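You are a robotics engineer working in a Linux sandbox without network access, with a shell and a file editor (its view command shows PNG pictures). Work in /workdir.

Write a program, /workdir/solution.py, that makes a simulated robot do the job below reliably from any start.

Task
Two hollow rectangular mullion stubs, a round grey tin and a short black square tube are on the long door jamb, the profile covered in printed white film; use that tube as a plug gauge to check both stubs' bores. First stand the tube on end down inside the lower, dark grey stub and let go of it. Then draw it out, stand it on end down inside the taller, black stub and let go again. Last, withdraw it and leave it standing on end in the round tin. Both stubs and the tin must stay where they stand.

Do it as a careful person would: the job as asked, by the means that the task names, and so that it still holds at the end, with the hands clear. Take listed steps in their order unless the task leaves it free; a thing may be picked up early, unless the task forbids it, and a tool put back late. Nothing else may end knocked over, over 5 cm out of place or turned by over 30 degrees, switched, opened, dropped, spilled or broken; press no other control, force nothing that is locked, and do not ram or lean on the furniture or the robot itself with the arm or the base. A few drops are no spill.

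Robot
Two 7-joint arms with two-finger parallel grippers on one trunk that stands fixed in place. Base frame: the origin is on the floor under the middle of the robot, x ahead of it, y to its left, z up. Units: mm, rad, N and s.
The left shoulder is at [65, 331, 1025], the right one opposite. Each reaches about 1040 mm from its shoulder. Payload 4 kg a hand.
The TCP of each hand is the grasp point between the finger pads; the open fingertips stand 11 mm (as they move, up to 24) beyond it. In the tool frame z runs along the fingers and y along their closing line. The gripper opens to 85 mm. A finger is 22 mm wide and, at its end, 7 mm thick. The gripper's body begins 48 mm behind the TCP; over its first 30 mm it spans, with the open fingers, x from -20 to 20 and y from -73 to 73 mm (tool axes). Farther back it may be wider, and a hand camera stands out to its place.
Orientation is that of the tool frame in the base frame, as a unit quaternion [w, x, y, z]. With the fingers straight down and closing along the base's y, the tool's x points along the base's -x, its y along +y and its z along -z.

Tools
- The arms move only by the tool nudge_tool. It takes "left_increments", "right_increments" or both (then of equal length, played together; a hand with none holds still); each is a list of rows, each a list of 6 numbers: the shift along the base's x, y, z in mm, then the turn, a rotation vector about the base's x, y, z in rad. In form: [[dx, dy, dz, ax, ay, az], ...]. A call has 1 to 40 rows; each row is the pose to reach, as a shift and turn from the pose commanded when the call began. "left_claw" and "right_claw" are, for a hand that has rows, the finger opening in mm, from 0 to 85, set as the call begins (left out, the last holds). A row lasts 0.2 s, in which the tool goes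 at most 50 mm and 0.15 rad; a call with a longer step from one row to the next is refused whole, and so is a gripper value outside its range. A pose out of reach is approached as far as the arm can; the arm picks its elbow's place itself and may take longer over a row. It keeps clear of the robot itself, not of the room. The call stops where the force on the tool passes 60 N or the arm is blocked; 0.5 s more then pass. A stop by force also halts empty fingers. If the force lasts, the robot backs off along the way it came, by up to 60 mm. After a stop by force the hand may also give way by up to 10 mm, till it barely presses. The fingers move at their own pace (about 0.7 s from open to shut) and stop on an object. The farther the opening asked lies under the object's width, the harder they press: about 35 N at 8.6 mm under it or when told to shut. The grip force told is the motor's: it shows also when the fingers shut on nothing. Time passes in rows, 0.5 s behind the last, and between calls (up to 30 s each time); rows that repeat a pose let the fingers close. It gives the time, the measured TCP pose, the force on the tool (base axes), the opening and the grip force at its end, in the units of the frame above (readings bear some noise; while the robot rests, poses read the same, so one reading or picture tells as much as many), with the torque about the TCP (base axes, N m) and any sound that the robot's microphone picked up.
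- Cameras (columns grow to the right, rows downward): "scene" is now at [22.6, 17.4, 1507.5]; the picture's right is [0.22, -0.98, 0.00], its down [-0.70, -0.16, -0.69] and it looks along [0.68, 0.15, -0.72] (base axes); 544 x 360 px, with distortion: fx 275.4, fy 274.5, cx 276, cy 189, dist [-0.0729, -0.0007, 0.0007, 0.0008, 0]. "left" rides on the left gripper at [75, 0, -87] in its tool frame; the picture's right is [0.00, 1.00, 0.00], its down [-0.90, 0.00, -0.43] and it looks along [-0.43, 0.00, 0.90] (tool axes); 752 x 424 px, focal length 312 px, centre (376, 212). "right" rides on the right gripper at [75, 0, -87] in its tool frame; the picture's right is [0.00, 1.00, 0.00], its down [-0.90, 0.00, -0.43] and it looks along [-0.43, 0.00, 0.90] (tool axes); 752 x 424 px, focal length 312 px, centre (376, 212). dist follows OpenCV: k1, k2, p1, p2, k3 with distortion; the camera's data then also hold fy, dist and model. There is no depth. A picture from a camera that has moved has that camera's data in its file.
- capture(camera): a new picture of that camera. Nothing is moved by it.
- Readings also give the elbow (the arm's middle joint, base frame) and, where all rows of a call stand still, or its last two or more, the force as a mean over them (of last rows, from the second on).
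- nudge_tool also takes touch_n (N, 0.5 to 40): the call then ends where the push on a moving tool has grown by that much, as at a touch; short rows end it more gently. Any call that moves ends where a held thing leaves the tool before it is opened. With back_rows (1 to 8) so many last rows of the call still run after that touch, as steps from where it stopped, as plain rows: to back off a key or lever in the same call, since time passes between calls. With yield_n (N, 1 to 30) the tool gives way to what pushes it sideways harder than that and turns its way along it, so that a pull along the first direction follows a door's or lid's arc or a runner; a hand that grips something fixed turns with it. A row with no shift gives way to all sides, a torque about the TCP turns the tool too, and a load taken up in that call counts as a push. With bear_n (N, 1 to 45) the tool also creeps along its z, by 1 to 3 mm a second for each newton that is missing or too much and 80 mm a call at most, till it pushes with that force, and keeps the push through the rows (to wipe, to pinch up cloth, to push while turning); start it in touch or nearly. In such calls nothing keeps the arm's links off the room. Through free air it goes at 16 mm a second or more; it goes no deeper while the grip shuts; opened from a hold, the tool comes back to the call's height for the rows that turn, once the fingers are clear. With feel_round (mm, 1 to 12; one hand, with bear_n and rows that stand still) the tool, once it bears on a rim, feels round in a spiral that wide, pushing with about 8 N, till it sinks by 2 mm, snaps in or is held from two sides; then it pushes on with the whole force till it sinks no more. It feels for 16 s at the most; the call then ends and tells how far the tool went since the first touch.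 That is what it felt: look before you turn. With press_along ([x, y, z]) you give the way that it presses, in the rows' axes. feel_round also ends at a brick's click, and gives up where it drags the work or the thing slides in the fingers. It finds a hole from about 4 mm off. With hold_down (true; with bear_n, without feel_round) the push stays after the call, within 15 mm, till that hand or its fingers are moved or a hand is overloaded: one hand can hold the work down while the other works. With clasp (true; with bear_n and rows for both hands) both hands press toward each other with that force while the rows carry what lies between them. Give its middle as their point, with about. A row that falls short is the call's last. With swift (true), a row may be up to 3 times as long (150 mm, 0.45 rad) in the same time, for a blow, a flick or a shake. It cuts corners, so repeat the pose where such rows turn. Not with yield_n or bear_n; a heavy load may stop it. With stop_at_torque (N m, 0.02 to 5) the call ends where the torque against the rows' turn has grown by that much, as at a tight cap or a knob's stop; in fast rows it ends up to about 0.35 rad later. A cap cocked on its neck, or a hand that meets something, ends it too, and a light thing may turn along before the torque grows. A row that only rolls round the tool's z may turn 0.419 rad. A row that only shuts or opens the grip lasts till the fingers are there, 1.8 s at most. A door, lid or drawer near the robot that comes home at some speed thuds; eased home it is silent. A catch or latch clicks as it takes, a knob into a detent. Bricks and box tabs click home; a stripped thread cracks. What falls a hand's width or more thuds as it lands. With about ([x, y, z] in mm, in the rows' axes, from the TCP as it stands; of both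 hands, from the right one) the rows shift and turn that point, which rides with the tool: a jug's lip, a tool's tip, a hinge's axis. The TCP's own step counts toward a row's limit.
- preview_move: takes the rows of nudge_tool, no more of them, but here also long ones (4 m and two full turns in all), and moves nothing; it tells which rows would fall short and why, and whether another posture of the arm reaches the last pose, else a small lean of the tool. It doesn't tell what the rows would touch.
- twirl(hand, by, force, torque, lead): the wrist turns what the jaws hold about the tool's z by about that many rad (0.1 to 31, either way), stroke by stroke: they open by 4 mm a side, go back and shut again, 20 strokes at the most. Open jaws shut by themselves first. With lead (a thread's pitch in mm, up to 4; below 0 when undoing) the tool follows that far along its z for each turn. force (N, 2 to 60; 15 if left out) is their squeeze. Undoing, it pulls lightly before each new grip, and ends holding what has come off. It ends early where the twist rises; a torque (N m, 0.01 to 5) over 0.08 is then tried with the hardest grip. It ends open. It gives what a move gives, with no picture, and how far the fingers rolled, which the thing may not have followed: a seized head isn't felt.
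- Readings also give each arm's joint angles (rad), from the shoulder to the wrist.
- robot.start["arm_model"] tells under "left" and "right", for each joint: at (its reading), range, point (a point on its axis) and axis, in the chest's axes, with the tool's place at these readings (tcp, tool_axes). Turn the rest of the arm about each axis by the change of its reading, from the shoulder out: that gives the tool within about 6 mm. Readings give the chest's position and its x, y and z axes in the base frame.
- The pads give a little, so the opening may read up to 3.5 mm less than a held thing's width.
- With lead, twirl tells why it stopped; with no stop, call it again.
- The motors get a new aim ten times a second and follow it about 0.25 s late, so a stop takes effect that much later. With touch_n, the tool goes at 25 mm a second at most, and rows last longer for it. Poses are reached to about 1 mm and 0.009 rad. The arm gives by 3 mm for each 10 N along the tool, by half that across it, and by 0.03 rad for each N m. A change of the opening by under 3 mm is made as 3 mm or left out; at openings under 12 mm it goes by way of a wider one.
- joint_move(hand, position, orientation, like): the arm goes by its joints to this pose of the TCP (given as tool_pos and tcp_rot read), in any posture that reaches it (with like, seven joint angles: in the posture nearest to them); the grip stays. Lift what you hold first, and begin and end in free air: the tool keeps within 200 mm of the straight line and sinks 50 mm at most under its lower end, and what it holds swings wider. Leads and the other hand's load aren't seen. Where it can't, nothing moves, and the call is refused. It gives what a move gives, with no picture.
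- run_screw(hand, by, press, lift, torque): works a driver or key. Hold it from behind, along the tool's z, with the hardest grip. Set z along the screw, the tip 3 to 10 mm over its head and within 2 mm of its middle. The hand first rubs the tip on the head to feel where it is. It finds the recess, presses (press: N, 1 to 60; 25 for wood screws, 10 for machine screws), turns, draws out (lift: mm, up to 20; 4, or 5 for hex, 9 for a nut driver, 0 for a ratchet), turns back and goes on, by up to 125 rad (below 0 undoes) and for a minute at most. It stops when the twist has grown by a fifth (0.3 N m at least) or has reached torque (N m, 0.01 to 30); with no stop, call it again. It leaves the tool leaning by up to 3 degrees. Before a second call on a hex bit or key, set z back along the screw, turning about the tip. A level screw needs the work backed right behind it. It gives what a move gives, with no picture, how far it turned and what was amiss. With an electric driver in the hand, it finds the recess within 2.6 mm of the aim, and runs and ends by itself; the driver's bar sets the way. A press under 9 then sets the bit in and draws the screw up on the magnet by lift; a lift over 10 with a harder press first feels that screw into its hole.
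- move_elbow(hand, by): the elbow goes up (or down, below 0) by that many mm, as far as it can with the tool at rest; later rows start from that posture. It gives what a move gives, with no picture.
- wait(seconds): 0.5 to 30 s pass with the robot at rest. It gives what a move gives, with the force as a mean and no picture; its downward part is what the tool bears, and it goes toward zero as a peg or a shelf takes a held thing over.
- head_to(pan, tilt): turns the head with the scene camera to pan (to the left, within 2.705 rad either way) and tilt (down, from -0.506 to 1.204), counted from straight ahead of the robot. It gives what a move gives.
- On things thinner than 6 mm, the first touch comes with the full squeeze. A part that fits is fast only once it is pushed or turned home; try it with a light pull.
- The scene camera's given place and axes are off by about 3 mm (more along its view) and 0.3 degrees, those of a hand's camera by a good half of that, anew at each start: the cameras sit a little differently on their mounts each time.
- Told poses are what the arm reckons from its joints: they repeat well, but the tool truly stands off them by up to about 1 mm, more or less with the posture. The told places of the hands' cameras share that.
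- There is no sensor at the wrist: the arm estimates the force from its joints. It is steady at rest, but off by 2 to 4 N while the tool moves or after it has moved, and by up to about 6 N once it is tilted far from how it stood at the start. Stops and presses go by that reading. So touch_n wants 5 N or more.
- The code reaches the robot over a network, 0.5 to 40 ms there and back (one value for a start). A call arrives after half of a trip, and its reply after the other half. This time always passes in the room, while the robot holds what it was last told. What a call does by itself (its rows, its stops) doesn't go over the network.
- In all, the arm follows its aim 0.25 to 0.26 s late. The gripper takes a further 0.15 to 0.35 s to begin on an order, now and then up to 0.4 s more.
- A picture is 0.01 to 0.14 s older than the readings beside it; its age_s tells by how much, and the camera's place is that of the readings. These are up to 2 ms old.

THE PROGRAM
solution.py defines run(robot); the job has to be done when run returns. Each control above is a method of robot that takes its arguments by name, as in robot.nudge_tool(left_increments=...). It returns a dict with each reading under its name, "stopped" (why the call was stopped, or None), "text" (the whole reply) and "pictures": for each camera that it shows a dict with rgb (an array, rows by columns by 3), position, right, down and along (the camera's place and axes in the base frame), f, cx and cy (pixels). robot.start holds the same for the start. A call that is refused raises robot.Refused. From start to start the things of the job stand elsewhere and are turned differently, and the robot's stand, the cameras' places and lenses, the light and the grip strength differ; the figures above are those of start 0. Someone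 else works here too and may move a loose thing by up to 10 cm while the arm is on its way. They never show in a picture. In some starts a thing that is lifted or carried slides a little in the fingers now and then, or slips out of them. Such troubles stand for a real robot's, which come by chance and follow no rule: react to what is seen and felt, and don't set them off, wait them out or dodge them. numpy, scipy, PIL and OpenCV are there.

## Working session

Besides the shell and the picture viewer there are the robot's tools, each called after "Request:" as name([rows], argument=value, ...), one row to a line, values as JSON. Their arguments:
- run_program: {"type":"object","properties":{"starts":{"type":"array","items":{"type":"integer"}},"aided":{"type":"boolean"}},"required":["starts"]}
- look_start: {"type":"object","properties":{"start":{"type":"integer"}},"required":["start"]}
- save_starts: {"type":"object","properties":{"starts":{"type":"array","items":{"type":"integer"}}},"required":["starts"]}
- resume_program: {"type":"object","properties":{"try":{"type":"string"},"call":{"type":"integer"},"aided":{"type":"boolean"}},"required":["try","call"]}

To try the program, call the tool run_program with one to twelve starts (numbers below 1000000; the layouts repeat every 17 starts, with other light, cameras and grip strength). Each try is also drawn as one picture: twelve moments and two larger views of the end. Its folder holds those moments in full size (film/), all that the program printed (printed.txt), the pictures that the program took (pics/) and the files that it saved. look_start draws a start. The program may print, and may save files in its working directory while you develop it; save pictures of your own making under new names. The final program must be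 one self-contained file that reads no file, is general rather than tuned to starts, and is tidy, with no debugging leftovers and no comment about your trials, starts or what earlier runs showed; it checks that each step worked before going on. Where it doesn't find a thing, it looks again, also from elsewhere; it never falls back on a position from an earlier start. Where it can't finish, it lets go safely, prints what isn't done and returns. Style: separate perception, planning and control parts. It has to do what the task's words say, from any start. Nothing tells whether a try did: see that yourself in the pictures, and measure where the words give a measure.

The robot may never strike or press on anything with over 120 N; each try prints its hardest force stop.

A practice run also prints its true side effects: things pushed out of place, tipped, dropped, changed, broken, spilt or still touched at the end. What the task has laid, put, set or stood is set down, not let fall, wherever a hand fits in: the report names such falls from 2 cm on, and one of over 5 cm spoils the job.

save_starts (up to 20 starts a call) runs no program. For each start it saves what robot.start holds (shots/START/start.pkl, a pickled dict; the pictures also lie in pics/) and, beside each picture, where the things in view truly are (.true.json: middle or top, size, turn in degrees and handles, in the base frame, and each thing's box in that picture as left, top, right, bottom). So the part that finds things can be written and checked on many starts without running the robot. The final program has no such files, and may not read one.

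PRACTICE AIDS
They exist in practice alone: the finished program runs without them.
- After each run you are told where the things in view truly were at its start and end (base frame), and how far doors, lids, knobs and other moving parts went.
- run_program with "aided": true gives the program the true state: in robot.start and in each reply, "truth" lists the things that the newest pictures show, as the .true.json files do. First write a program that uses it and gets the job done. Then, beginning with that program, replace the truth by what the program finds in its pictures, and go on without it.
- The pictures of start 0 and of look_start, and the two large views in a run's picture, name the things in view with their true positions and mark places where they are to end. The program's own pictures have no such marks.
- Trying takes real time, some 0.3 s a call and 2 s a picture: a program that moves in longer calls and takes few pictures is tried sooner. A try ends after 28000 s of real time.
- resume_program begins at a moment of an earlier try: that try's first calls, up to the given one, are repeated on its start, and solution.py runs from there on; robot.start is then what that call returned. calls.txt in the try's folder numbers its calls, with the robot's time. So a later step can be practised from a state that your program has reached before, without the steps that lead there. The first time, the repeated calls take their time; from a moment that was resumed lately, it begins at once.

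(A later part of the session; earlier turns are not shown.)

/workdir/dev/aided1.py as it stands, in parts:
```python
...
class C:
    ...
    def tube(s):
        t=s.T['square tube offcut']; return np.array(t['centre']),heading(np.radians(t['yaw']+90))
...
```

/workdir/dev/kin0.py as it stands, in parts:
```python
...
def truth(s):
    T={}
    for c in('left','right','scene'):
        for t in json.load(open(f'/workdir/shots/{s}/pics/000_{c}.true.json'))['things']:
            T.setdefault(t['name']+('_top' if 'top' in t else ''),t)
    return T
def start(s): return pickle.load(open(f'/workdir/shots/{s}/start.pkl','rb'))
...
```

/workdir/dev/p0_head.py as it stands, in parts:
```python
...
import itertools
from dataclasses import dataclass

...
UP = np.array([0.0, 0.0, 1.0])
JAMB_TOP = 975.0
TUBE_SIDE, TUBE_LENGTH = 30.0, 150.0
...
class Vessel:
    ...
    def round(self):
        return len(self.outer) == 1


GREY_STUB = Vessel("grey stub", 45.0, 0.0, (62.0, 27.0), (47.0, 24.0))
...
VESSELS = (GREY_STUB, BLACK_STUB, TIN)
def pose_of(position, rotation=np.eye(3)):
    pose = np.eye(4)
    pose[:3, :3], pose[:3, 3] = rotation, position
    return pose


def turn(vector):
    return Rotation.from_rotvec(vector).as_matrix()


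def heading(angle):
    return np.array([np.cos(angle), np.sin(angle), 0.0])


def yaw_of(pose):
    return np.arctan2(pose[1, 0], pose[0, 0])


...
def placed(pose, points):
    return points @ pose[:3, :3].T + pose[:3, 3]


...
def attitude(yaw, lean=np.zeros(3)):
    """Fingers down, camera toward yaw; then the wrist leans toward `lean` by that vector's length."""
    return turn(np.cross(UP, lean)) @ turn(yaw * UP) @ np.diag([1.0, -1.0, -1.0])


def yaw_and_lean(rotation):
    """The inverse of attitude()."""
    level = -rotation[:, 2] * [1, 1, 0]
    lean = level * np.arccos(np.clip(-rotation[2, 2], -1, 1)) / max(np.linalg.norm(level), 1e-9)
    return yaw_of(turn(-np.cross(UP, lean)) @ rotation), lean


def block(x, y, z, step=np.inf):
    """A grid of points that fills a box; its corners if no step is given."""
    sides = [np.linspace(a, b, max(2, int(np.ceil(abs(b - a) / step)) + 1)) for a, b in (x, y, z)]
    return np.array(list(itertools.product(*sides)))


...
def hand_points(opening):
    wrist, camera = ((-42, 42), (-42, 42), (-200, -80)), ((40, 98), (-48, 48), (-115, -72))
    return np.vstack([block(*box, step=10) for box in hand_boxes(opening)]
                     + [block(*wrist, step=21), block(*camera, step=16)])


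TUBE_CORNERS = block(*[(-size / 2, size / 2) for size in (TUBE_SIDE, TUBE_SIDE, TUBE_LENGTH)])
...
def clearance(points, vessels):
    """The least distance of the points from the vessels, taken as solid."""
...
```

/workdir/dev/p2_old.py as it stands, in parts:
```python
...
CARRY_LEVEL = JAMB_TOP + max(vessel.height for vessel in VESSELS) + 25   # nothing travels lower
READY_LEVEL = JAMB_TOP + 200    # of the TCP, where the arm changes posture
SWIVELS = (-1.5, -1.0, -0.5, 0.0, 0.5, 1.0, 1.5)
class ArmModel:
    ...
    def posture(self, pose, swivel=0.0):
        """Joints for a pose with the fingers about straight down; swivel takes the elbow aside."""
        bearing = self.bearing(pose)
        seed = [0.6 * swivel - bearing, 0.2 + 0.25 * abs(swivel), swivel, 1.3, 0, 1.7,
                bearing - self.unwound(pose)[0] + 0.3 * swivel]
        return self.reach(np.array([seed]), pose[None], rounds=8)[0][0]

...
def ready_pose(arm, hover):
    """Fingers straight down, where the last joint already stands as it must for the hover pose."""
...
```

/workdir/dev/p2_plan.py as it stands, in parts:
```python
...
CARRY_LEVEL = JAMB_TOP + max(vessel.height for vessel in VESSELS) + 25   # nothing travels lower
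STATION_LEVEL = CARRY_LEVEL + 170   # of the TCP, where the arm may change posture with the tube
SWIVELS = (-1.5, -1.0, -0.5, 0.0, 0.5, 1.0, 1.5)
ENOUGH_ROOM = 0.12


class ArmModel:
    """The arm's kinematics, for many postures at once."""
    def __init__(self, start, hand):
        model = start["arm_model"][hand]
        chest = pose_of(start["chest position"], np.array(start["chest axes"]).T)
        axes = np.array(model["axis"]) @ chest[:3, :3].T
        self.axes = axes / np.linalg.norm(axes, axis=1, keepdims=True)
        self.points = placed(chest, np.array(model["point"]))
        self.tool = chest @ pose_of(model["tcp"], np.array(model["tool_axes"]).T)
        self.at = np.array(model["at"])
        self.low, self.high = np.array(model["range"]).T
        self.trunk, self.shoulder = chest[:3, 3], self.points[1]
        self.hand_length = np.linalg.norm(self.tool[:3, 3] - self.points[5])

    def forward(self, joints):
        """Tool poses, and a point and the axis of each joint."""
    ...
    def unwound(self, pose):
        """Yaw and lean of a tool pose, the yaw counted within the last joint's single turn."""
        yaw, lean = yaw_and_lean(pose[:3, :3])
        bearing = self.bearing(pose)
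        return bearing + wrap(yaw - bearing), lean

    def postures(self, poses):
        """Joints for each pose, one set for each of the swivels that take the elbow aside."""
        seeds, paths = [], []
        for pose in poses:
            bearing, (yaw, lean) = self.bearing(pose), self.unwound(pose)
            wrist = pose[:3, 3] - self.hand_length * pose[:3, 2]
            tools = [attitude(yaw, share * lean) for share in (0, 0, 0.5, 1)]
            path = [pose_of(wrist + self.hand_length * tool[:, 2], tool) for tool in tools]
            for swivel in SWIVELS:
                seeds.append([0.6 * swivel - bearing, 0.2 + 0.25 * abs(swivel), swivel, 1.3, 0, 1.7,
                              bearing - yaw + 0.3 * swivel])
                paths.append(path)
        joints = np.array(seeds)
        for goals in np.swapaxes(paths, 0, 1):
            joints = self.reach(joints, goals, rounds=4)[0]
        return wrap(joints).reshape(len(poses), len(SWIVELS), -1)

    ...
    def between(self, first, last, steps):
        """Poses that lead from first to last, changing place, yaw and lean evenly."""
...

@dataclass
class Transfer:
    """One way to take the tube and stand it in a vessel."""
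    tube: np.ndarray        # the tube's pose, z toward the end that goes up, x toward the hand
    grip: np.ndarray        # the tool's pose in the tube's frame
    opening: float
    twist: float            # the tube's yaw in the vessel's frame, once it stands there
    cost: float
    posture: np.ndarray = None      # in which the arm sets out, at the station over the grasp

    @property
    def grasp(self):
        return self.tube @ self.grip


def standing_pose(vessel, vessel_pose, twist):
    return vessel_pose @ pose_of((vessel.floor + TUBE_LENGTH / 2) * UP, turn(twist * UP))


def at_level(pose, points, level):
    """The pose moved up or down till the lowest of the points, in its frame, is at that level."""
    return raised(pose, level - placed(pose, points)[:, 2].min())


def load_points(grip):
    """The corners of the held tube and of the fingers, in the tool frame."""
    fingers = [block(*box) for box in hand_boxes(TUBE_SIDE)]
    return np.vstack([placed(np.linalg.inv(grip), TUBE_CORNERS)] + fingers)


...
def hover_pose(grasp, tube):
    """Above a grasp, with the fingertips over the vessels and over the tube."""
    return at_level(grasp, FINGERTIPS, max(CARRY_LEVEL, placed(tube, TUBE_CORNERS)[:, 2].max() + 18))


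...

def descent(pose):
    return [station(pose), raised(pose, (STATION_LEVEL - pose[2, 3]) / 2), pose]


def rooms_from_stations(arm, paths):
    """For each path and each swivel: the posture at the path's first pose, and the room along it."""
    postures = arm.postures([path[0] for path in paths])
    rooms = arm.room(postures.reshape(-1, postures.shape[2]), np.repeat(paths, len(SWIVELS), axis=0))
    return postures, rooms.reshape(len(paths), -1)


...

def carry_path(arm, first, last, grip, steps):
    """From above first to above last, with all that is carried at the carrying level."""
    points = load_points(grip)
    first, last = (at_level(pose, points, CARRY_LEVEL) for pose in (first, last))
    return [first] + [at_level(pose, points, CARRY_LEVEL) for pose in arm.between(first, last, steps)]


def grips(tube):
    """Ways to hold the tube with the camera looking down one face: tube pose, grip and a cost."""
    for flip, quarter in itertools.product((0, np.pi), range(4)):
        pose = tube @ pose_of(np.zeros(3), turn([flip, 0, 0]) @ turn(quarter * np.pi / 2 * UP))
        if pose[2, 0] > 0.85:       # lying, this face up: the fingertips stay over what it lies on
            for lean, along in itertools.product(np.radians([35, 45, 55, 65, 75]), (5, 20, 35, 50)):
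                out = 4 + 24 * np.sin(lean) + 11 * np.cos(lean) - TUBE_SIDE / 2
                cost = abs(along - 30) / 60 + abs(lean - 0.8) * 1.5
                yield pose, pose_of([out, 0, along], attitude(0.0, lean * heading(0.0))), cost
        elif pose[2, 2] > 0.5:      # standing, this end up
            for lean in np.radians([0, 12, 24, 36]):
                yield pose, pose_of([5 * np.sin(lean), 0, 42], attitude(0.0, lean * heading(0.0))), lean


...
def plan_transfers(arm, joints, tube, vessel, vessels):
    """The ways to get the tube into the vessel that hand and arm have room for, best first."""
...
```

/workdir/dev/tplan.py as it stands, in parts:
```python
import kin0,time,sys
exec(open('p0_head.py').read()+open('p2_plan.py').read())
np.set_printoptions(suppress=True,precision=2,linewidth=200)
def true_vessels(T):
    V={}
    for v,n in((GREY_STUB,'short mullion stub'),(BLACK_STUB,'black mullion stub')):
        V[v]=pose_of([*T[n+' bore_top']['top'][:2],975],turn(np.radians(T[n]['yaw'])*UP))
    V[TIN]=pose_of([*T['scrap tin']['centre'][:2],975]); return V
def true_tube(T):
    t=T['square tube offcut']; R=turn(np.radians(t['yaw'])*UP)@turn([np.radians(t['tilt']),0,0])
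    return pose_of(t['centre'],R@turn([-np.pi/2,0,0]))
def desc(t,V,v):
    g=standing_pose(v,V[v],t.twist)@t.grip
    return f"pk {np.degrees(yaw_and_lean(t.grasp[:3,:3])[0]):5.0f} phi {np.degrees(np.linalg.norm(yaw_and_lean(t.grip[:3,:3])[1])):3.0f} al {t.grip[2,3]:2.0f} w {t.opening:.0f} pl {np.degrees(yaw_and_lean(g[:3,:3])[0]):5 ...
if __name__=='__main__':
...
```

```bash
cd /workdir/dev && cat > t3.py <<'E'
from tplan import *
import tplan
for s in (3,11,13,4,14,16):
    arm=ArmModel(kin0.start(s),'left'); T=kin0.truth(s); V=true_vessels(T); tube=true_tube(T); v=GREY_STUB
    print('==',s,'tube',tube[:3,3],'axis',round(np.degrees(np.arctan2(tube[1,2],tube[0,2]))),{k.name:(p[:2,3],round(np.degrees(yaw_of(p)))) for k,p in V.items()})
    hands={o:hand_points(o) for o in (58,46)}
    for pose,grip,cost in grips(tube):
        if grip[2,3] not in(20,35): continue
        g=pose@grip; fr=[round(clearance(placed(g,p),V)) for p in hands.values()]
        r=[]
        for lv in (1130,1180,1235):
            tplan.STATION_LEVEL=lv
            r.append(rooms_from_stations(arm,[descent(g)])[1].max())
        print('  pk',round(np.degrees(yaw_and_lean(g[:3,:3])[0])),'phi',round(np.degrees(np.linalg.norm(yaw_and_lean(grip[:3,:3])[1]))),'al',grip[2,3],'free',fr,'room',np.round(r,2),end=';' if grip[2,3]==20 else '\n')
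    if s==3:
      for phi in (35,45,55,65,75,90):
        grip=pose_of([8,0,35],attitude(0.0,np.radians(phi)*heading(0.0))); o=[]
        for tw in range(4):
            g=standing_pose(v,V[v],tw*np.pi/2)@grip; r=[]
            for lv in (1180,1235):
                tplan.STATION_LEVEL=lv; r.append(rooms_from_stations(arm,[descent(g)])[1].max())
            o.append(f"{round(np.degrees(yaw_and_lean(g[:3,:3])[0]))}: {np.round(r,2)} fr {clearance(placed(g,hands[58]),V):.0f}")
        print('  place phi',phi,o)
E
python3 t3.py
```

```text
== 3 tube [544. 322. 990.] axis -2 {'grey stub': (array([322., 112.]), -44), 'black stub': (array([429., 207.]), -123), 'tin': (array([650., 439.]), 0)}
  pk 178 phi 35 al 20.0 free [7, 7] room [-1. -1. -1.];  pk 178 phi 35 al 35.0 free [7, 7] room [-1. -1. -1.]
  pk 178 phi 45 al 20.0 free [11, 11] room [-1. -1. -1.];  pk 178 phi 45 al 35.0 free [7, 7] room [-1. -1. -1.]
  pk 178 phi 55 al 20.0 free [18, 18] room [-1. -1. -1.];  pk 178 phi 55 al 35.0 free [11, 11] room [-1. -1. -1.]
  pk 178 phi 65 al 20.0 free [24, 24] room [-1. -1. -1.];  pk 178 phi 65 al 35.0 free [15, 15] room [-1. -1. -1.]
  pk 178 phi 75 al 20.0 free [30, 30] room [-0.09 -0.39 -1.23];  pk 178 phi 75 al 35.0 free [21, 21] room [-0.17 -1.   -1.15]
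  pk -2 phi 35 al 20.0 free [-11, -11] room [-0.15 -0.22  0.02];  pk -2 phi 35 al 35.0 free [-13, -13] room [-0.17 -0.01 -0.01]
  pk -2 phi 45 al 20.0 free [-5, -5] room [-0.24 -0.24 -0.24];  pk -2 phi 45 al 35.0 free [-10, -10] room [-0.16 -0.15 -0.08]
  pk -2 phi 55 al 20.0 free [0, 0] room [0.13 0.13 0.12];  pk -2 phi 55 al 35.0 free [-5, -5] room [0.1  0.09 0.1 ]
  pk -2 phi 65 al 20.0 free [5, 5] room [0.5  0.5  0.49];  pk -2 phi 65 al 35.0 free [0, 0] room [0.47 0.47 0.46]
  pk -2 phi 75 al 20.0 free [11, 11] room [0.69 0.61 0.42];  pk -2 phi 75 al 35.0 free [6, 6] room [0.68 0.61 0.43]
  place phi 35 ['-44: [-0.29 -0.51] fr 43', '46: [0.35 0.2 ] fr 43', '136: [0.36 0.36] fr 43', '-134: [-0.13 -0.13] fr 43']
  place phi 45 ['-44: [-0.44 -0.66] fr 43', '46: [0.37 0.23] fr 27', '136: [0.2 0.2] fr 43', '-134: [-0.24 -0.24] fr 43']
  place phi 55 ['-44: [-0.57 -0.78] fr 45', '46: [0.39 0.27] fr 6', '136: [0.04 0.04] fr 45', '-134: [-0.3 -0.3] fr 45']
  place phi 65 ['-44: [-0.66 -0.88] fr 47', '46: [0.34 0.31] fr -13', '136: [-0.13 -0.13] fr 47', '-134: [-0.33 -0.33] fr 47']
  place phi 75 ['-44: [-0.71 -0.93] fr 37', '46: [0.34 0.24] fr -27', '136: [-0.32 -0.32] fr 37', '-134: [-0.33 -0.33] fr 49']
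  place phi 90 ['-44: [-0.78 -0.94] fr 18', '46: [0.26 0.16] fr -26', '136: [-1. -1.] fr 18', '-134: [-0.33 -0.33] fr 51']
== 11 tube [568. 332. 990.] axis 132 {'grey stub': (array([322., 112.]), -44), 'black stub': (array([456., 244.]), 48), 'tin': (array([614., 417.]), 0)}
  pk -48 phi 35 al 20.0 free [-11, -6] room [0.56 0.56 0.56];  pk -48 phi 35 al 35.0 free [-9, -4] room [0.55 0.55 0.55]
  pk -48 phi 45 al 20.0 free [-11, -5] room [0.64 0.64 0.63];  pk -48 phi 45 al 35.0 free [-8, -5] room [0.63 0.63 0.6 ]
  pk -48 phi 55 al 20.0 free [-11, -5] room [0.73 0.66 0.56];  pk -48 phi 55 al 35.0 free [-9, -5] room [0.71 0.67 0.57]
  pk -48 phi 65 al 20.0 free [-11, -5] room [0.71 0.63 0.45];  pk -48 phi 65 al 35.0 free [-9, -5] room [0.72 0.63 0.45]
  pk -48 phi 75 al 20.0 free [-11, -5] room [0.61 0.45 0.25];  pk -48 phi 75 al 35.0 free [-9, -5] room [0.62 0.45 0.25]
  pk 132 phi 35 al 20.0 free [21, 25] room [-1. -1. -1.];  pk 132 phi 35 al 35.0 free [29, 33] room [-1. -1. -1.]
  pk 132 phi 45 al 20.0 free [21, 25] room [-1. -1. -1.];  pk 132 phi 45 al 35.0 free [30, 33] room [-1. -1. -1.]
  pk 132 phi 55 al 20.0 free [19, 21] room [-1. -1. -1.];  pk 132 phi 55 al 35.0 free [30, 33] room [-1. -1. -1.]
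  pk 132 phi 65 al 20.0 free [15, 18] room [-0.25 -1.07 -1.07];  pk 132 phi 65 al 35.0 free [27, 30] room [-0.34 -1.   -1.  ]
  pk 132 phi 75 al 20.0 free [12, 15] room [-0.   -0.38 -1.25];  pk 132 phi 75 al 35.0 free [24, 25] room [-0.05 -1.   -1.19]
== 13 tube [533. 321. 990.] axis -62 {'grey stub': (array([322., 112.]), -44), 'black stub': (array([417., 195.]), -153), 'tin': (array([586., 412.]), 0)}
  pk 118 phi 35 al 20.0 free [28, 28] room [-0.17 -0.38 -1.  ];  pk 118 phi 35 al 35.0 free [28, 28] room [-0.25 -1.   -1.  ]
  pk 118 phi 45 al 20.0 free [28, 28] room [-0.11 -1.18 -1.  ];  pk 118 phi 45 al 35.0 free [28, 28] room [-0.18 -0.46 -1.  ]
  pk 118 phi 55 al 20.0 free [28, 28] room [-0.03 -0.24 -1.  ];  pk 118 phi 55 al 35.0 free [28, 28] room [-0.08 -0.37 -1.  ]
  pk 118 phi 65 al 20.0 free [28, 28] room [ 0.07 -0.13 -1.  ];  pk 118 phi 65 al 35.0 free [28, 28] room [ 0.03 -0.18 -1.  ]
  pk 118 phi 75 al 20.0 free [28, 28] room [ 0.19 -0.01 -1.  ];  pk 118 phi 75 al 35.0 free [28, 28] room [ 0.16 -0.04 -1.  ]
  pk -62 phi 35 al 20.0 free [-19, -19] room [0.66 0.62 0.55];  pk -62 phi 35 al 35.0 free [-12, -12] room [0.64 0.62 0.52]
  pk -62 phi 45 al 20.0 free [-12, -11] room [0.68 0.64 0.57];  pk -62 phi 45 al 35.0 free [-12, -9] room [0.68 0.62 0.58]
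  pk -62 phi 55 al 20.0 free [-12, -6] room [0.72 0.63 0.5 ];  pk -62 phi 55 al 35.0 free [-12, -6] room [0.71 0.63 0.48]
  pk -62 phi 65 al 20.0 free [-9, -5] room [0.66 0.54 0.36];  pk -62 phi 65 al 35.0 free [-12, -6] room [0.67 0.53 0.35]
  pk -62 phi 75 al 20.0 free [-8, -4] room [0.57 0.41 0.22];  pk -62 phi 75 al 35.0 free [-12, -6] room [0.57 0.41 0.21]
== 4 tube [471. 282. 990.] axis 95 {'grey stub': (array([252.,  41.]), -44), 'black stub': (array([365., 129.]), -123), 'tin': (array([553., 382.]), 0)}
  pk -85 phi 35 al 20.0 free [-17, -17] room [0.52 0.45 0.41];  pk -85 phi 35 al 35.0 free [-22, -22] room [0.49 0.44 0.38]
  pk -85 phi 45 al 20.0 free [-11, -11] room [0.54 0.5  0.39];  pk -85 phi 45 al 35.0 free [-11, -11] room [0.53 0.47 0.38]
  pk -85 phi 55 al 20.0 free [-2, -2] room [0.59 0.47 0.33];  pk -85 phi 55 al 35.0 free [-4, -2] room [0.57 0.46 0.3 ]
  pk -85 phi 65 al 20.0 free [5, 5] room [0.56 0.41 0.24];  pk -85 phi 65 al 35.0 free [1, 4] room [0.54 0.39 0.22]
  pk -85 phi 75 al 20.0 free [12, 12] room [0.52 0.36 0.17];  pk -85 phi 75 al 35.0 free [5, 9] room [0.51 0.35 0.16]
  pk 95 phi 35 al 20.0 free [3, 3] room [0.29 0.21 0.08];  pk 95 phi 35 al 35.0 free [-9, -9] room [0.25 0.17 0.04]
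  pk 95 phi 45 al 20.0 free [10, 10] room [0.32 0.2  0.04];  pk 95 phi 45 al 35.0 free [1, 1] room [0.28 0.16 0.  ]
  pk 95 phi 55 al 20.0 free [21, 21] room [0.33 0.19 0.01];  pk 95 phi 55 al 35.0 free [12, 12] room [ 0.3   0.15 -0.03]
  pk 95 phi 65 al 20.0 free [32, 32] room [0.35 0.19 0.  ];  pk 95 phi 65 al 35.0 free [21, 21] room [ 0.32  0.17 -0.03]
  pk 95 phi 75 al 20.0 free [39, 39] room [0.38 0.21 0.02];  pk 95 phi 75 al 35.0 free [28, 28] room [ 0.36  0.2  -0.  ]
== 14 tube [505. 332. 990.] axis 47 {'grey stub': (array([322., 112.]), -44), 'black stub': (array([421., 215.]), -45), 'tin': (array([623., 451.]), 0)}
  pk -133 phi 35 al 20.0 free [0, 0] room [-0.38 -1.   -1.  ];  pk -133 phi 35 al 35.0 free [-10, -10] room [-0.52 -1.   -1.  ]
  pk -133 phi 45 al 20.0 free [11, 11] room [-0.27 -0.58 -1.  ];  pk -133 phi 45 al 35.0 free [5, 5] room [-0.36 -1.   -1.05]
  pk -133 phi 55 al 20.0 free [28, 28] room [-0.14 -0.37 -1.  ];  pk -133 phi 55 al 35.0 free [15, 15] room [-0.2  -0.52 -1.  ]
  pk -133 phi 65 al 20.0 free [42, 42] room [ 0.   -0.19 -1.  ];  pk -133 phi 65 al 35.0 free [31, 31] room [-0.04 -0.26 -1.  ]
  pk -133 phi 75 al 20.0 free [57, 57] room [ 0.16 -0.03 -0.32];  pk -133 phi 75 al 35.0 free [47, 47] room [ 0.13 -0.06 -0.48]
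  pk 47 phi 35 al 20.0 free [-12, -12] room [0.4 0.4 0.4];  pk 47 phi 35 al 35.0 free [-15, -15] room [0.4 0.4 0.4]
  pk 47 phi 45 al 20.0 free [5, 5] room [0.48 0.48 0.48];  pk 47 phi 45 al 35.0 free [-7, -7] room [0.48 0.48 0.47]
  pk 47 phi 55 al 20.0 free [15, 15] room [0.58 0.57 0.54];  pk 47 phi 55 al 35.0 free [6, 6] room [0.57 0.56 0.53]
  pk 47 phi 65 al 20.0 free [30, 30] room [0.67 0.63 0.5 ];  pk 47 phi 65 al 35.0 free [21, 21] room [0.66 0.61 0.49]
  pk 47 phi 75 al 20.0 free [45, 45] room [0.67 0.51 0.32];  pk 47 phi 75 al 35.0 free [36, 36] room [0.67 0.51 0.32]
== 16 tube [441. 284. 990.] axis 62 {'grey stub': (array([252.,  41.]), -44), 'black stub': (array([376., 137.]), -150), 'tin': (array([579., 390.]), 0)}
  pk -118 phi 35 al 20.0 free [1, 1] room [ 0.19  0.08 -0.05];  pk -118 phi 35 al 35.0 free [-7, -7] room [ 0.15  0.04 -0.09]
  pk -118 phi 45 al 20.0 free [12, 12] room [ 0.22  0.09 -0.06];  pk -118 phi 45 al 35.0 free [6, 6] room [ 0.18  0.05 -0.11]
  pk -118 phi 55 al 20.0 free [26, 26] room [ 0.25  0.11 -0.06];  pk -118 phi 55 al 35.0 free [16, 16] room [ 0.22  0.08 -0.1 ]
  pk -118 phi 65 al 20.0 free [40, 40] room [ 0.29  0.14 -0.05];  pk -118 phi 65 al 35.0 free [31, 31] room [ 0.27  0.12 -0.07]
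  pk -118 phi 75 al 20.0 free [55, 55] room [ 0.35  0.19 -0.  ];  pk -118 phi 75 al 35.0 free [45, 45] room [ 0.34  0.18 -0.02]
  pk 62 phi 35 al 20.0 free [-15, -15] room [0.48 0.48 0.42];  pk 62 phi 35 al 35.0 free [-16, -16] room [0.44 0.44 0.41]
  pk 62 phi 45 al 20.0 free [-6, -6] room [0.56 0.52 0.53];  pk 62 phi 45 al 35.0 free [-9, -9] room [0.54 0.51 0.5 ]
  pk 62 phi 55 al 20.0 free [6, 6] room [0.59 0.59 0.44];  pk 62 phi 55 al 35.0 free [6, 6] room [0.6  0.57 0.42]
  pk 62 phi 65 al 20.0 free [20, 20] room [0.63 0.51 0.34];  pk 62 phi 65 al 35.0 free [19, 19] room [0.63 0.49 0.33]
  pk 62 phi 75 al 20.0 free [34, 34] room [0.57 0.42 0.24];  pk 62 phi 75 al 35.0 free [28, 28] room [0.56 0.41 0.23]
```

```bash
cd /workdir/dev && python3 - <<'E'
from tplan import *
for h in('left','right'):
    a=ArmModel(kin0.start(0),h); print(h,a.hand_length,a.low,a.high)
    t,p,x=a.forward(np.zeros((1,7))); print(t[0]); print(np.hstack([p[0],x[0]]))
E
```

```text
left 309.5016155046688 [-3.05 -2.2  -3.05  0.03 -3.05 -2.04 -3.05] [3.05 2.2  3.05 2.53 3.05 2.04 3.05]
[[  -1.      0.     -0.     59.73]
 [  -0.     -1.      0.    328.7 ]
 [  -0.      0.      1.   2069.44]
 [   0.      0.      0.      1.  ]]
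[[  59.9   330.    896.4     0.      0.     -1.  ]
 [  59.88  335.41 1024.8     0.      1.      0.  ]
 [  59.87  341.74 1235.21   -0.      0.      1.  ]
 [  59.86  335.4  1445.6    -0.      1.     -0.  ]
 [  59.87  328.98 1654.06   -0.      0.      1.  ]
 [  59.82  328.87 1759.94    0.      1.     -0.  ]
 [  59.75  328.66 1927.34   -0.      0.      1.  ]]
right 309.5008077533886 [-3.05 -2.2  -3.05  0.03 -3.05 -2.04 -3.05] [3.05 2.2  3.05 2.53 3.05 2.04 3.05]
[[  -1.     -0.     -0.     59.82]
 [   0.     -1.     -0.   -328.74]
 [  -0.     -0.      1.   2069.46]
 [   0.      0.      0.      1.  ]]
[[  59.9  -330.    896.4     0.      0.      1.  ]
 [  59.9  -335.36 1024.8     0.      1.      0.  ]
 [  59.91 -341.79 1235.17   -0.      0.     -1.  ]
 [  59.87 -335.4  1445.57    0.      1.      0.  ]
 [  59.85 -328.98 1653.99    0.     -0.     -1.  ]
 [  59.82 -328.82 1759.96   -0.      1.      0.  ]
 [  59.81 -328.7  1927.46    0.      0.     -1.  ]]
```

```bash
cd /workdir/dev && python3 - <<'E'
s=open('p2_plan.py').read()
s=s.replace('''        self.hand_length = np''','''        self.mirror = np.where((np.arange(7) % 2 == 0) & (hand == "right"), -1, 1)
        self.hand_length = np''')
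s=s.replace("joints = np.array(seeds)\n","joints = np.array(seeds) * self.mirror\n")
open('p2_plan.py','w').write(s)
E
cat > t4.py <<'E'
from tplan import *
import tplan
for lv in (1170,):
  tplan.STATION_LEVEL=lv
  for s in range(17):
    T=kin0.truth(s); V=true_vessels(T); tube=true_tube(T); v=GREY_STUB; o=[]
    for h in('left','right'):
        arm=ArmModel(kin0.start(s),h)
        P=plan_transfers(arm,np.array(kin0.start(s)[h+'_joint angles']),tube,v,V)
        o.append(f'{len(P):3d} {P[0].cost:5.1f} '+desc(P[0],V,v)+f' there {clearance(placed(standing_pose(v,V[v],P[0].twist)@P[0].grip,hand_points(58)),V):.0f}' if P else 'NONE')
    print(f'{s:2d}',' | '.join(o))
E
python3 t4.py
```

```text
 0  18  -5.8 pk   -50 phi  45 al 35 w 58 pl    46 sw -0.5 room 0.25/0.36 free 42 there 27 | NONE
 1  36  -4.3 pk   101 phi  45 al 50 w 58 pl   136 sw  1.5 room 0.16/0.16 free 13 there 48 |  13  -5.4 pk   101 phi  45 al 50 w 58 pl   -44 sw  0.0 room 0.38/0.46 free 13 there 42
 2  15  -5.7 pk   -45 phi  45 al 35 w 58 pl    46 sw -1.5 room 0.25/0.36 free 18 there 27 | NONE
 3 NONE | NONE
 4   6  -3.9 pk    95 phi  55 al 20 w 58 pl   136 sw  0.5 room 0.01/0.02 free 21 there 30 |  10  -5.8 pk    95 phi  55 al 20 w 58 pl   -44 sw  0.0 room 0.19/0.19 free 21 there 30
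 5  19  -5.8 pk   -70 phi  45 al 35 w 58 pl    46 sw -1.0 room 0.33/0.49 free 24 there 27 |   4  -3.5 pk   110 phi  45 al 50 w 58 pl   -44 sw  0.0 room 0.23/0.23 free 3 there 40
 6  19  -6.0 pk   -45 phi  45 al 35 w 58 pl    46 sw -0.5 room 0.30/0.40 free 56 there 27 | NONE
 7   4  -5.1 pk    -3 phi  55 al 50 w 58 pl    46 sw  1.0 room 0.12/0.12 free 36 there 21 | NONE
 8  19  -5.9 pk   -45 phi  45 al 35 w 58 pl    46 sw -1.5 room 0.29/0.29 free 22 there 27 | NONE
 9  17  -5.5 pk   -45 phi  45 al 50 w 58 pl   136 sw  0.0 room 0.22/0.22 free 22 there 58 | NONE
10  15  -6.0 pk    37 phi  45 al 20 w 58 pl   136 sw  0.0 room 0.14/0.15 free 18 there 29 |   8  -5.8 pk    37 phi  45 al 20 w 58 pl   -44 sw  0.0 room 0.13/0.13 free 18 there 29
11 NONE | NONE
12  12  -5.8 pk   -46 phi  45 al 35 w 58 pl    46 sw  0.0 room 0.24/0.24 free 40 there 27 | NONE
13 NONE | NONE
14   7  -3.8 pk    47 phi  45 al 20 w 58 pl   136 sw  0.0 room 0.14/0.15 free 5 there 29 |   8  -5.1 pk    47 phi  55 al 20 w 58 pl   -44 sw -0.5 room 0.13/0.13 free 15 there 30
15   7  -5.3 pk    -0 phi  55 al 50 w 58 pl    46 sw -1.5 room 0.21/0.21 free 24 there 21 | NONE
16  10  -3.4 pk  -118 phi  55 al 35 w 58 pl   136 sw -0.5 room -1.35/0.07 free 16 there 45 |  14  -5.9 pk    62 phi  65 al 35 w 58 pl   -44 sw  0.5 room 0.35/0.35 free 19 there 47
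```

```bash
cd /workdir/dev && python3 - <<'E'
s=open('p2_plan.py').read()
old=s[s.index("            for lean, along in itertools.product"):s.index("        elif pose[2, 2] > 0.5")]
new='''            for lean, along in itertools.product(np.radians([35, 45, 55, 65, 75, 90]), (5, 20, 35, 50)):
                out = 4 + 24 * np.sin(lean) + 11 * np.cos(lean) - TUBE_SIDE / 2
                cost = abs(along - 30) / 60 + abs(lean - 0.8) * 1.5
                yield pose, pose_of([out, 0, along], attitude(0.0, lean * heading(0.0))), cost
                if lean > 0.9:
                    yield pose, pose_of([out, 0, along], attitude(np.pi, lean * heading(0.0))), cost + HIGH
'''
s=s.replace(old,new).replace("ENOUGH_ROOM = 0.12","ENOUGH_ROOM = 0.12\nHIGH=0.5")
open('p2_plan.py','w').write(s)
t=open('tplan.py').read()
t=t.replace("al {t.grip[2,3]:2.0f}","{'HI' if t.grip[2,0]>0.3 else 'lo'} al {t.grip[2,3]:2.0f}")
open('tplan.py','w').write(t)
E
python3 t4.py
```

```text
 0  35  -5.8 pk   -50 phi  45 lo al 35 w 58 pl    46 sw -0.5 room 0.25/0.36 free 42 there 27 | NONE
 1  62  -4.3 pk   101 phi  45 lo al 50 w 58 pl   136 sw  1.5 room 0.16/0.16 free 13 there 48 |  15  -5.4 pk   101 phi  45 lo al 50 w 58 pl   -44 sw  0.0 room 0.38/0.46 free 13 there 42
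 2  25  -5.7 pk   -45 phi  45 lo al 35 w 58 pl    46 sw -1.5 room 0.25/0.36 free 18 there 27 | NONE
 3   8  -2.2 pk    -2 phi  90 HI al 50 w 58 pl  -134 sw  0.0 room 0.01/0.12 free 23 there 18 | NONE
 4  25  -4.4 pk   -85 phi  75 HI al 35 w 58 pl  -134 sw -0.5 room 0.15/0.17 free 22 there 25 |  16  -5.8 pk    95 phi  55 lo al 20 w 58 pl   -44 sw  0.0 room 0.19/0.19 free 21 there 30
 5  40  -5.8 pk   -70 phi  45 lo al 35 w 58 pl    46 sw -1.0 room 0.33/0.49 free 24 there 27 |   4  -3.5 pk   110 phi  45 lo al 50 w 58 pl   -44 sw  0.0 room 0.23/0.23 free 3 there 40
 6  34  -6.0 pk   -45 phi  45 lo al 35 w 58 pl    46 sw -0.5 room 0.30/0.40 free 56 there 27 | NONE
 7  19  -5.1 pk    -3 phi  55 lo al 50 w 58 pl    46 sw  1.0 room 0.12/0.12 free 36 there 21 | NONE
 8  34  -5.9 pk   -45 phi  45 lo al 35 w 58 pl    46 sw -1.5 room 0.29/0.29 free 22 there 27 | NONE
 9  30  -5.5 pk   -45 phi  45 lo al 50 w 58 pl   136 sw  0.0 room 0.22/0.22 free 22 there 58 | NONE
10  21  -6.0 pk    37 phi  45 lo al 20 w 58 pl   136 sw  0.0 room 0.14/0.15 free 18 there 29 |   8  -5.8 pk    37 phi  45 lo al 20 w 58 pl   -44 sw  0.0 room 0.13/0.13 free 18 there 29
11   1  -2.2 pk   -48 phi  90 HI al 50 w 58 pl  -134 sw -0.5 room 0.02/0.08 free 23 there 18 | NONE
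12  28  -5.8 pk   -46 phi  45 lo al 35 w 58 pl    46 sw  0.0 room 0.24/0.24 free 40 there 27 | NONE
13   3  -2.5 pk   -62 phi  90 HI al 50 w 58 pl  -134 sw -0.5 room 0.06/0.19 free 29 there 18 | NONE
14  13  -3.8 pk    47 phi  45 lo al 20 w 58 pl   136 sw  0.0 room 0.14/0.15 free 5 there 29 |   8  -5.1 pk    47 phi  55 lo al 20 w 58 pl   -44 sw -0.5 room 0.13/0.13 free 15 there 30
15  15  -5.3 pk    -0 phi  55 lo al 50 w 58 pl    46 sw -1.5 room 0.21/0.21 free 24 there 21 | NONE
16  18  -3.8 pk    62 phi  75 HI al 35 w 58 pl  -134 sw  0.0 room 0.19/0.19 free 14 there 25 |  14  -5.9 pk    62 phi  65 lo al 35 w 58 pl   -44 sw  0.5 room 0.35/0.35 free 19 there 47
```

```bash
cd /workdir/dev && cp p2_plan.py p2_v3.py && python3 - <<'E'
s=open('p2_old.py').read()
s=s.replace("READY_LEVEL = JAMB_TOP + 200 ","READY_LEVEL = JAMB_TOP + 230 ")
a=s.index('@dataclass\nclass Transfer'); b=s.index('def at_level')
s=s[:a]+'''@dataclass
class Transfer:
    """One way to take the tube and set it down elsewhere."""
    tube: np.ndarray        # the tube's pose, z toward the end that goes up, x toward the hand
    grip: np.ndarray        # the tool's pose in the tube's frame
    opening: float
    target: np.ndarray      # the tube's pose once it is set down
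    cost: float
    ready: np.ndarray = None        # the pose and the posture from which the arm sets out
    posture: np.ndarray = None

    @property
    def grasp(self):
        return self.tube @ self.grip


'''+s[b:]
a=s.index('def carry_path')
s=s[:a]+'''def sighting_pose(goal):
    """Beside a goal, so far toward the wrist that the leaning hand's camera sees the goal."""
    lean = yaw_and_lean(goal[:3, :3])[1]
    return pose_of(goal[:3, 3] + SIGHTING_SHIFT * lean * np.clip(np.linalg.norm(lean) - 0.4, 0, 0.4), goal[:3, :3])


def carry_path(arm, first, last, grip, steps):
    """From above first to above last, with all that is carried at the carrying level."""
    points = load_points(grip)
    first, last = (at_level(pose, points, CARRY_LEVEL) for pose in (first, last))
    return [first] + [at_level(pose, points, CARRY_LEVEL) for pose in arm.between(first, last, steps)]


def grips(tube, slants):
    """Ways to hold the tube with the camera looking down one face: tube pose, grip and a cost.

    Slants are the angles between tool and tube that may be used if the tube lies.
    """
    for flip, quarter in itertools.product((0, np.pi), range(4)):
        pose = tube @ pose_of(np.zeros(3), turn([flip, 0, 0]) @ turn(quarter * np.pi / 2 * UP))
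        if pose[2, 0] > 0.85:       # lying, this face up: the fingertips stay over what it lies on
            for slant, along in itertools.product(np.radians(slants), (5, 20, 35, 50)):
                out = 4 + 24 * np.sin(slant) + 11 * np.cos(slant) - TUBE_SIDE / 2
                cost = abs(along - 30 * np.sqrt(2) * np.cos(slant)) / 60 + abs(slant - np.radians(slants[0])) * 1.5
                yield pose, pose_of([out, 0, along], attitude(0.0, slant * heading(0.0))), cost
        elif pose[2, 2] > 0.5:      # standing, this end up
            for slant in np.radians([0, 12, 24, 36]):
                yield pose, pose_of([5 * np.sin(slant), 0, 42], attitude(0.0, slant * heading(0.0))), slant


def hand_transfers(arm, holds, targets, vessels):
    """The pairs of a hold and a target (each with its cost) for which the hand has room."""
    hands = {opening: hand_points(opening) for opening in (58.0, 46.0)}
    for pose, grip, hold_cost in holds:
        grasp = pose @ grip
        free = {opening: clearance(placed(grasp, points), vessels) for opening, points in hands.items()}
        opening = 58.0 if free[58.0] > min(10, free[46.0] - 2) else 46.0
        for target, target_cost in targets if free[opening] > 3 else ():
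            free_there = clearance(placed(target @ grip, hands[opening]), vessels)
            if free_there > 6:
                swing = abs(arm.unwound(target @ grip)[0] - arm.unwound(grasp)[0])
                yield Transfer(pose, grip, opening, target,
                               hold_cost + target_cost + 0.15 * swing + 0.5 * (opening < 50)
                               + max(18 - free[opening], 0) / 6 + max(22 - free_there, 0) / 10)


def best_transfer(arm, joints, transfers):
    """Of these transfers the one that suits hand and arm best, or None if the arm can do none."""
    options, paths, postures = [], [], {}
    for transfer in transfers:
        grasp, goal = transfer.grasp, transfer.target @ transfer.grip
        hover = hover_pose(grasp, transfer.tube)
        ready = ready_pose(arm, hover)
        path = ([ready] + arm.between(ready, hover, 5) + [grasp]
                + carry_path(arm, grasp, sighting_pose(goal), transfer.grip, 14) + [goal])
        for swivel in SWIVELS:
            key = (grasp.tobytes(), swivel)
            if key not in postures:
                postures[key] = arm.posture(ready, swivel)
            cost = transfer.cost + 0.1 * abs(swivel) + 0.05 * np.abs(postures[key] - joints).max()
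            options.append(replace(transfer, ready=ready, posture=postures[key], cost=cost))
            paths.append(path)
    if not options:
        return None
    rooms = arm.room(np.array([option.posture for option in options]), np.array(paths))
    for option, room in zip(options, rooms):
        option.cost += 15 * max(0.1 - room, 0) + max(0.3 - room, 0)
        option.room=room
    return min((option for option, room in zip(options, rooms) if room > 0), key=lambda o: o.cost, default=None)


def standing_pose(vessel, vessel_pose, twist=0.0):
    return vessel_pose @ pose_of((vessel.floor + TUBE_LENGTH / 2) * UP, turn(twist * UP))


def plan_standing(arm, joints, tube, vessel, vessels):
    """The transfer that stands the tube in the vessel."""
    twists = np.arange(8) * np.pi / 4 if vessel.round else np.arange(4) * np.pi / 2
    # The tube can shift in the fingers along its x only, so that is best laid along the bore.
    targets = [(standing_pose(vessel, vessels[vessel], twist), 0 if vessel.round else 0.3 * abs(np.sin(twist)))
               for twist in twists]
    return best_transfer(arm, joints, hand_transfers(arm, grips(tube, (45, 35, 55, 65)), targets, vessels))


def plan_relaying(arm, joints, tube, vessels):
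    """The transfer that lays the tube across the jamb, in the widest gap between the vessels."""
    places = np.array([pose[:3, 3] for pose in vessels.values()])
    middle = places.mean(0)
    along = np.linalg.svd(places - middle)[2][0]
    reach = (places - middle) @ along
    body = block(*zip(TUBE_CORNERS.min(0), TUBE_CORNERS.max(0)), step=15)
    spots = [[pose_of(middle + share * along + (TUBE_SIDE / 2) * UP,
                      np.column_stack([UP, side * along, np.cross(UP, side * along)])) for side in (1, -1)]
             for share in np.arange(reach.min(), reach.max(), 4)]
    spot = max(spots, key=lambda poses: clearance(placed(poses[0], body), vessels))
    return best_transfer(arm, joints, hand_transfers(arm, grips(tube, (90, 75)), [(pose, 0) for pose in spot], vessels))


def plan_transfer(arm, joints, tube, vessel, vessels):
    """The next transfer toward the vessel: straight there, or to a place that allows a better hold."""
    direct = plan_standing(arm, joints, tube, vessel, vessels)
    if direct is not None and direct.cost < RELAYING_COST:
        return direct
    first = plan_relaying(arm, joints, tube, vessels)
    second = first and plan_standing(arm, joints, first.target, vessel, vessels)
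    if second and (direct is None or second.cost + RELAYING_COST / 2 < direct.cost):
        return first
    return direct


'''
s=s.replace("SWIVELS = (","SIGHTING_SHIFT = 200.0\nRELAYING_COST = 2.4     # a direct transfer that costs more is weighed against laying the tube anew\nSWIVELS = (")
open('p2_plan.py','w').write(s)
h=open('p0_head.py').read().replace("import dataclass","import dataclass, replace"); open('p0_head.py','w').write(h)
t=open('tplan.py').read()
t=t[:t.index('def desc')]+'''def desc(t,V):
    g=t.target@t.grip
    return f"{'ST' if t.target[2,2]>.5 else 'RELAY'} c {t.cost:.1f} pk {np.degrees(yaw_and_lean(t.grasp[:3,:3])[0]):4.0f} phi {np.degrees(np.linalg.norm(yaw_and_lean(t.grip[:3,:3])[1])):2.0f} al {t.grip[2,3]:2.0f} w {t.opening:.0f} pl {np.degrees(yaw_and_lean(g[:3,:3])[0]):4.0f} r {t.room:.2f} fr {clearance(placed(t.grasp,hand_points(t.opening)),V):.0f}/{clearance(placed(g,hand_points(t.opening)),V):.0f}"
if __name__=='__main__':
  for s in range(17):
    arm=ArmModel(kin0.start(s),'left'); T=kin0.truth(s); V=true_vessels(T); tube=true_tube(T); t0=time.time(); o=[]; q=np.array(kin0.start(s)['left_joint angles'])
    for v in VESSELS:
      for k in range(2):
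        P=plan_transfer(arm,q,tube,v,V)
        if not P: o.append('NONE'); break
        o.append(desc(P,V)); tube=P.target; q=P.posture
        if tube[2,2]>.5: break
    print(f'{s:2d}',' | '.join(o),round(time.time()-t0,1))
'''
open('tplan.py','w').write(t)
E
python3 tplan.py
```

```text
 0 ST c 1.0 pk  -50 phi 45 al 35 w 58 pl   46 r 0.22 fr 42/27 | ST c 0.2 pk  -44 phi  0 al 42 w 58 pl  -13 r 0.25 fr 53/33 | ST c 0.2 pk  -13 phi  0 al 42 w 58 pl    0 r 0.17 fr 33/42 2.5
 1 ST c 2.2 pk  101 phi 45 al 50 w 58 pl  136 r 0.16 fr 13/48 | ST c 0.2 pk   46 phi  0 al 42 w 58 pl   80 r 0.25 fr 47/33 | ST c 0.2 pk   80 phi  0 al 42 w 58 pl   90 r 0.17 fr 33/42 2.8
 2 ST c 0.9 pk  -45 phi 45 al 35 w 58 pl  136 r 0.14 fr 18/43 | ST c 0.1 pk  -44 phi  0 al 42 w 58 pl  -63 r 0.25 fr 47/33 | ST c 0.4 pk -153 phi 12 al 42 w 58 pl -135 r 0.25 fr 31/40 2.2
 3 RELAY c 0.5 pk   -2 phi 90 al  5 w 58 pl  -45 r 0.12 fr 34/37 | ST c 0.8 pk  -45 phi 45 al 35 w 58 pl  136 r 0.14 fr 52/43 | ST c 0.1 pk -134 phi  0 al 42 w 58 pl -123 r 0.25 fr 53/33 | ST c 0.3 pk -123 phi 12 al 42 w 58 pl -135 r 0.21 fr 31/40 5.2
 4 RELAY c 0.4 pk   95 phi 90 al  5 w 58 pl  139 r 0.20 fr 40/34 | ST c 0.9 pk  -41 phi 45 al 35 w 58 pl   46 r 0.18 fr 51/27 | ST c 0.2 pk -134 phi  0 al 42 w 58 pl -123 r 0.18 fr 53/33 | ST c 0.2 pk -123 phi  0 al 42 w 58 pl -135 r 0.16 fr 33/42 4.9
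 5 ST c 1.0 pk  -70 phi 45 al 35 w 58 pl  136 r 0.10 fr 24/26 | ST c 0.2 pk -134 phi  0 al 42 w 58 pl -164 r 0.25 fr 53/33 | ST c 0.3 pk  -74 phi  0 al 42 w 58 pl  -90 r 0.10 fr 33/42 2.5
 6 ST c 1.0 pk  -45 phi 45 al 35 w 58 pl   46 r 0.18 fr 56/27 | ST c 0.1 pk  -44 phi  0 al 42 w 58 pl  -45 r 0.25 fr 53/33 | ST c 0.4 pk -135 phi 12 al 42 w 58 pl -135 r 0.24 fr 31/40 3.1
 7 ST c 1.7 pk   -3 phi 55 al 50 w 58 pl   46 r 0.10 fr 36/21 | ST c 0.1 pk  -44 phi  0 al 42 w 58 pl  -38 r 0.25 fr 46/33 | ST c 0.4 pk -128 phi 12 al 42 w 58 pl -135 r 0.24 fr 31/40 3.8
 8 ST c 0.9 pk  -45 phi 45 al 35 w 58 pl  136 r 0.14 fr 22/43 | ST c 0.2 pk -134 phi  0 al 42 w 58 pl -156 r 0.25 fr 53/33 | ST c 0.4 pk -156 phi 12 al 42 w 58 pl -135 r 0.22 fr 31/40 3.6
 9 ST c 1.2 pk  -45 phi 45 al 50 w 58 pl  136 r 0.14 fr 22/58 | ST c 0.2 pk  -44 phi  0 al 42 w 58 pl   11 r 0.25 fr 53/33 | ST c 0.5 pk  -79 phi 12 al 42 w 58 pl -135 r 0.22 fr 31/40 2.3
10 ST c 0.7 pk   37 phi 45 al 20 w 58 pl  136 r 0.13 fr 18/29 | ST c 0.2 pk   46 phi  0 al 42 w 58 pl   10 r 0.25 fr 53/33 | ST c 0.5 pk  100 phi 12 al 42 w 58 pl  180 r 0.23 fr 31/40 2.2
11 RELAY c 2.4 pk  132 phi 90 al 50 w 58 pl  136 r 0.11 fr 23/9 | ST c 1.1 pk  -44 phi 35 al 35 w 58 pl  136 r 0.15 fr 20/43 | ST c 0.1 pk -134 phi  0 al 42 w 58 pl -132 r 0.25 fr 53/33 | ST c 0.3 pk -132 phi 12 al 42 w 58 pl -135 r 0.21 fr 31/40 4.4
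12 ST c 0.9 pk  -46 phi 45 al 35 w 58 pl   46 r 0.17 fr 40/27 | ST c 0.2 pk -134 phi  0 al 42 w 58 pl -138 r 0.18 fr 53/33 | ST c 0.2 pk -138 phi  0 al 42 w 58 pl -135 r 0.15 fr 33/42 2.6
13 RELAY c 1.0 pk  118 phi 75 al 20 w 58 pl  139 r 0.11 fr 28/21 | ST c 0.8 pk  -41 phi 45 al 35 w 58 pl  136 r 0.19 fr 31/37 | ST c 0.1 pk -134 phi  0 al 42 w 58 pl -153 r 0.25 fr 53/33 | ST c 0.4 pk -153 phi 12 al 42 w 58 pl -135 r 0.23 fr 31/40 7.8
14 RELAY c 0.6 pk   47 phi 90 al  5 w 58 pl  -41 r 0.17 fr 52/50 | ST c 0.7 pk  -41 phi 45 al 35 w 58 pl  136 r 0.18 fr 47/43 | ST c 0.1 pk  -44 phi  0 al 42 w 58 pl  -45 r 0.25 fr 53/33 | ST c 0.4 pk -135 phi 12 al 42 w 58 pl -135 r 0.23 fr 31/40 9.6
15 ST c 1.7 pk   -0 phi 55 al 50 w 58 pl   46 r 0.11 fr 24/21 | ST c 0.2 pk  -44 phi  0 al 42 w 58 pl  -56 r 0.25 fr 53/33 | ST c 0.4 pk -146 phi 12 al 42 w 58 pl -135 r 0.25 fr 31/40 4.9
16 RELAY c 0.4 pk   62 phi 90 al  5 w 58 pl  138 r 0.23 fr 49/36 | ST c 0.8 pk  -42 phi 45 al 35 w 58 pl   46 r 0.19 fr 53/27 | ST c 0.2 pk -134 phi  0 al 42 w 58 pl -150 r 0.18 fr 53/33 | ST c 0.3 pk  -60 phi  0 al 42 w 58 pl  -90 r 0.10 fr 33/42 8.8
```

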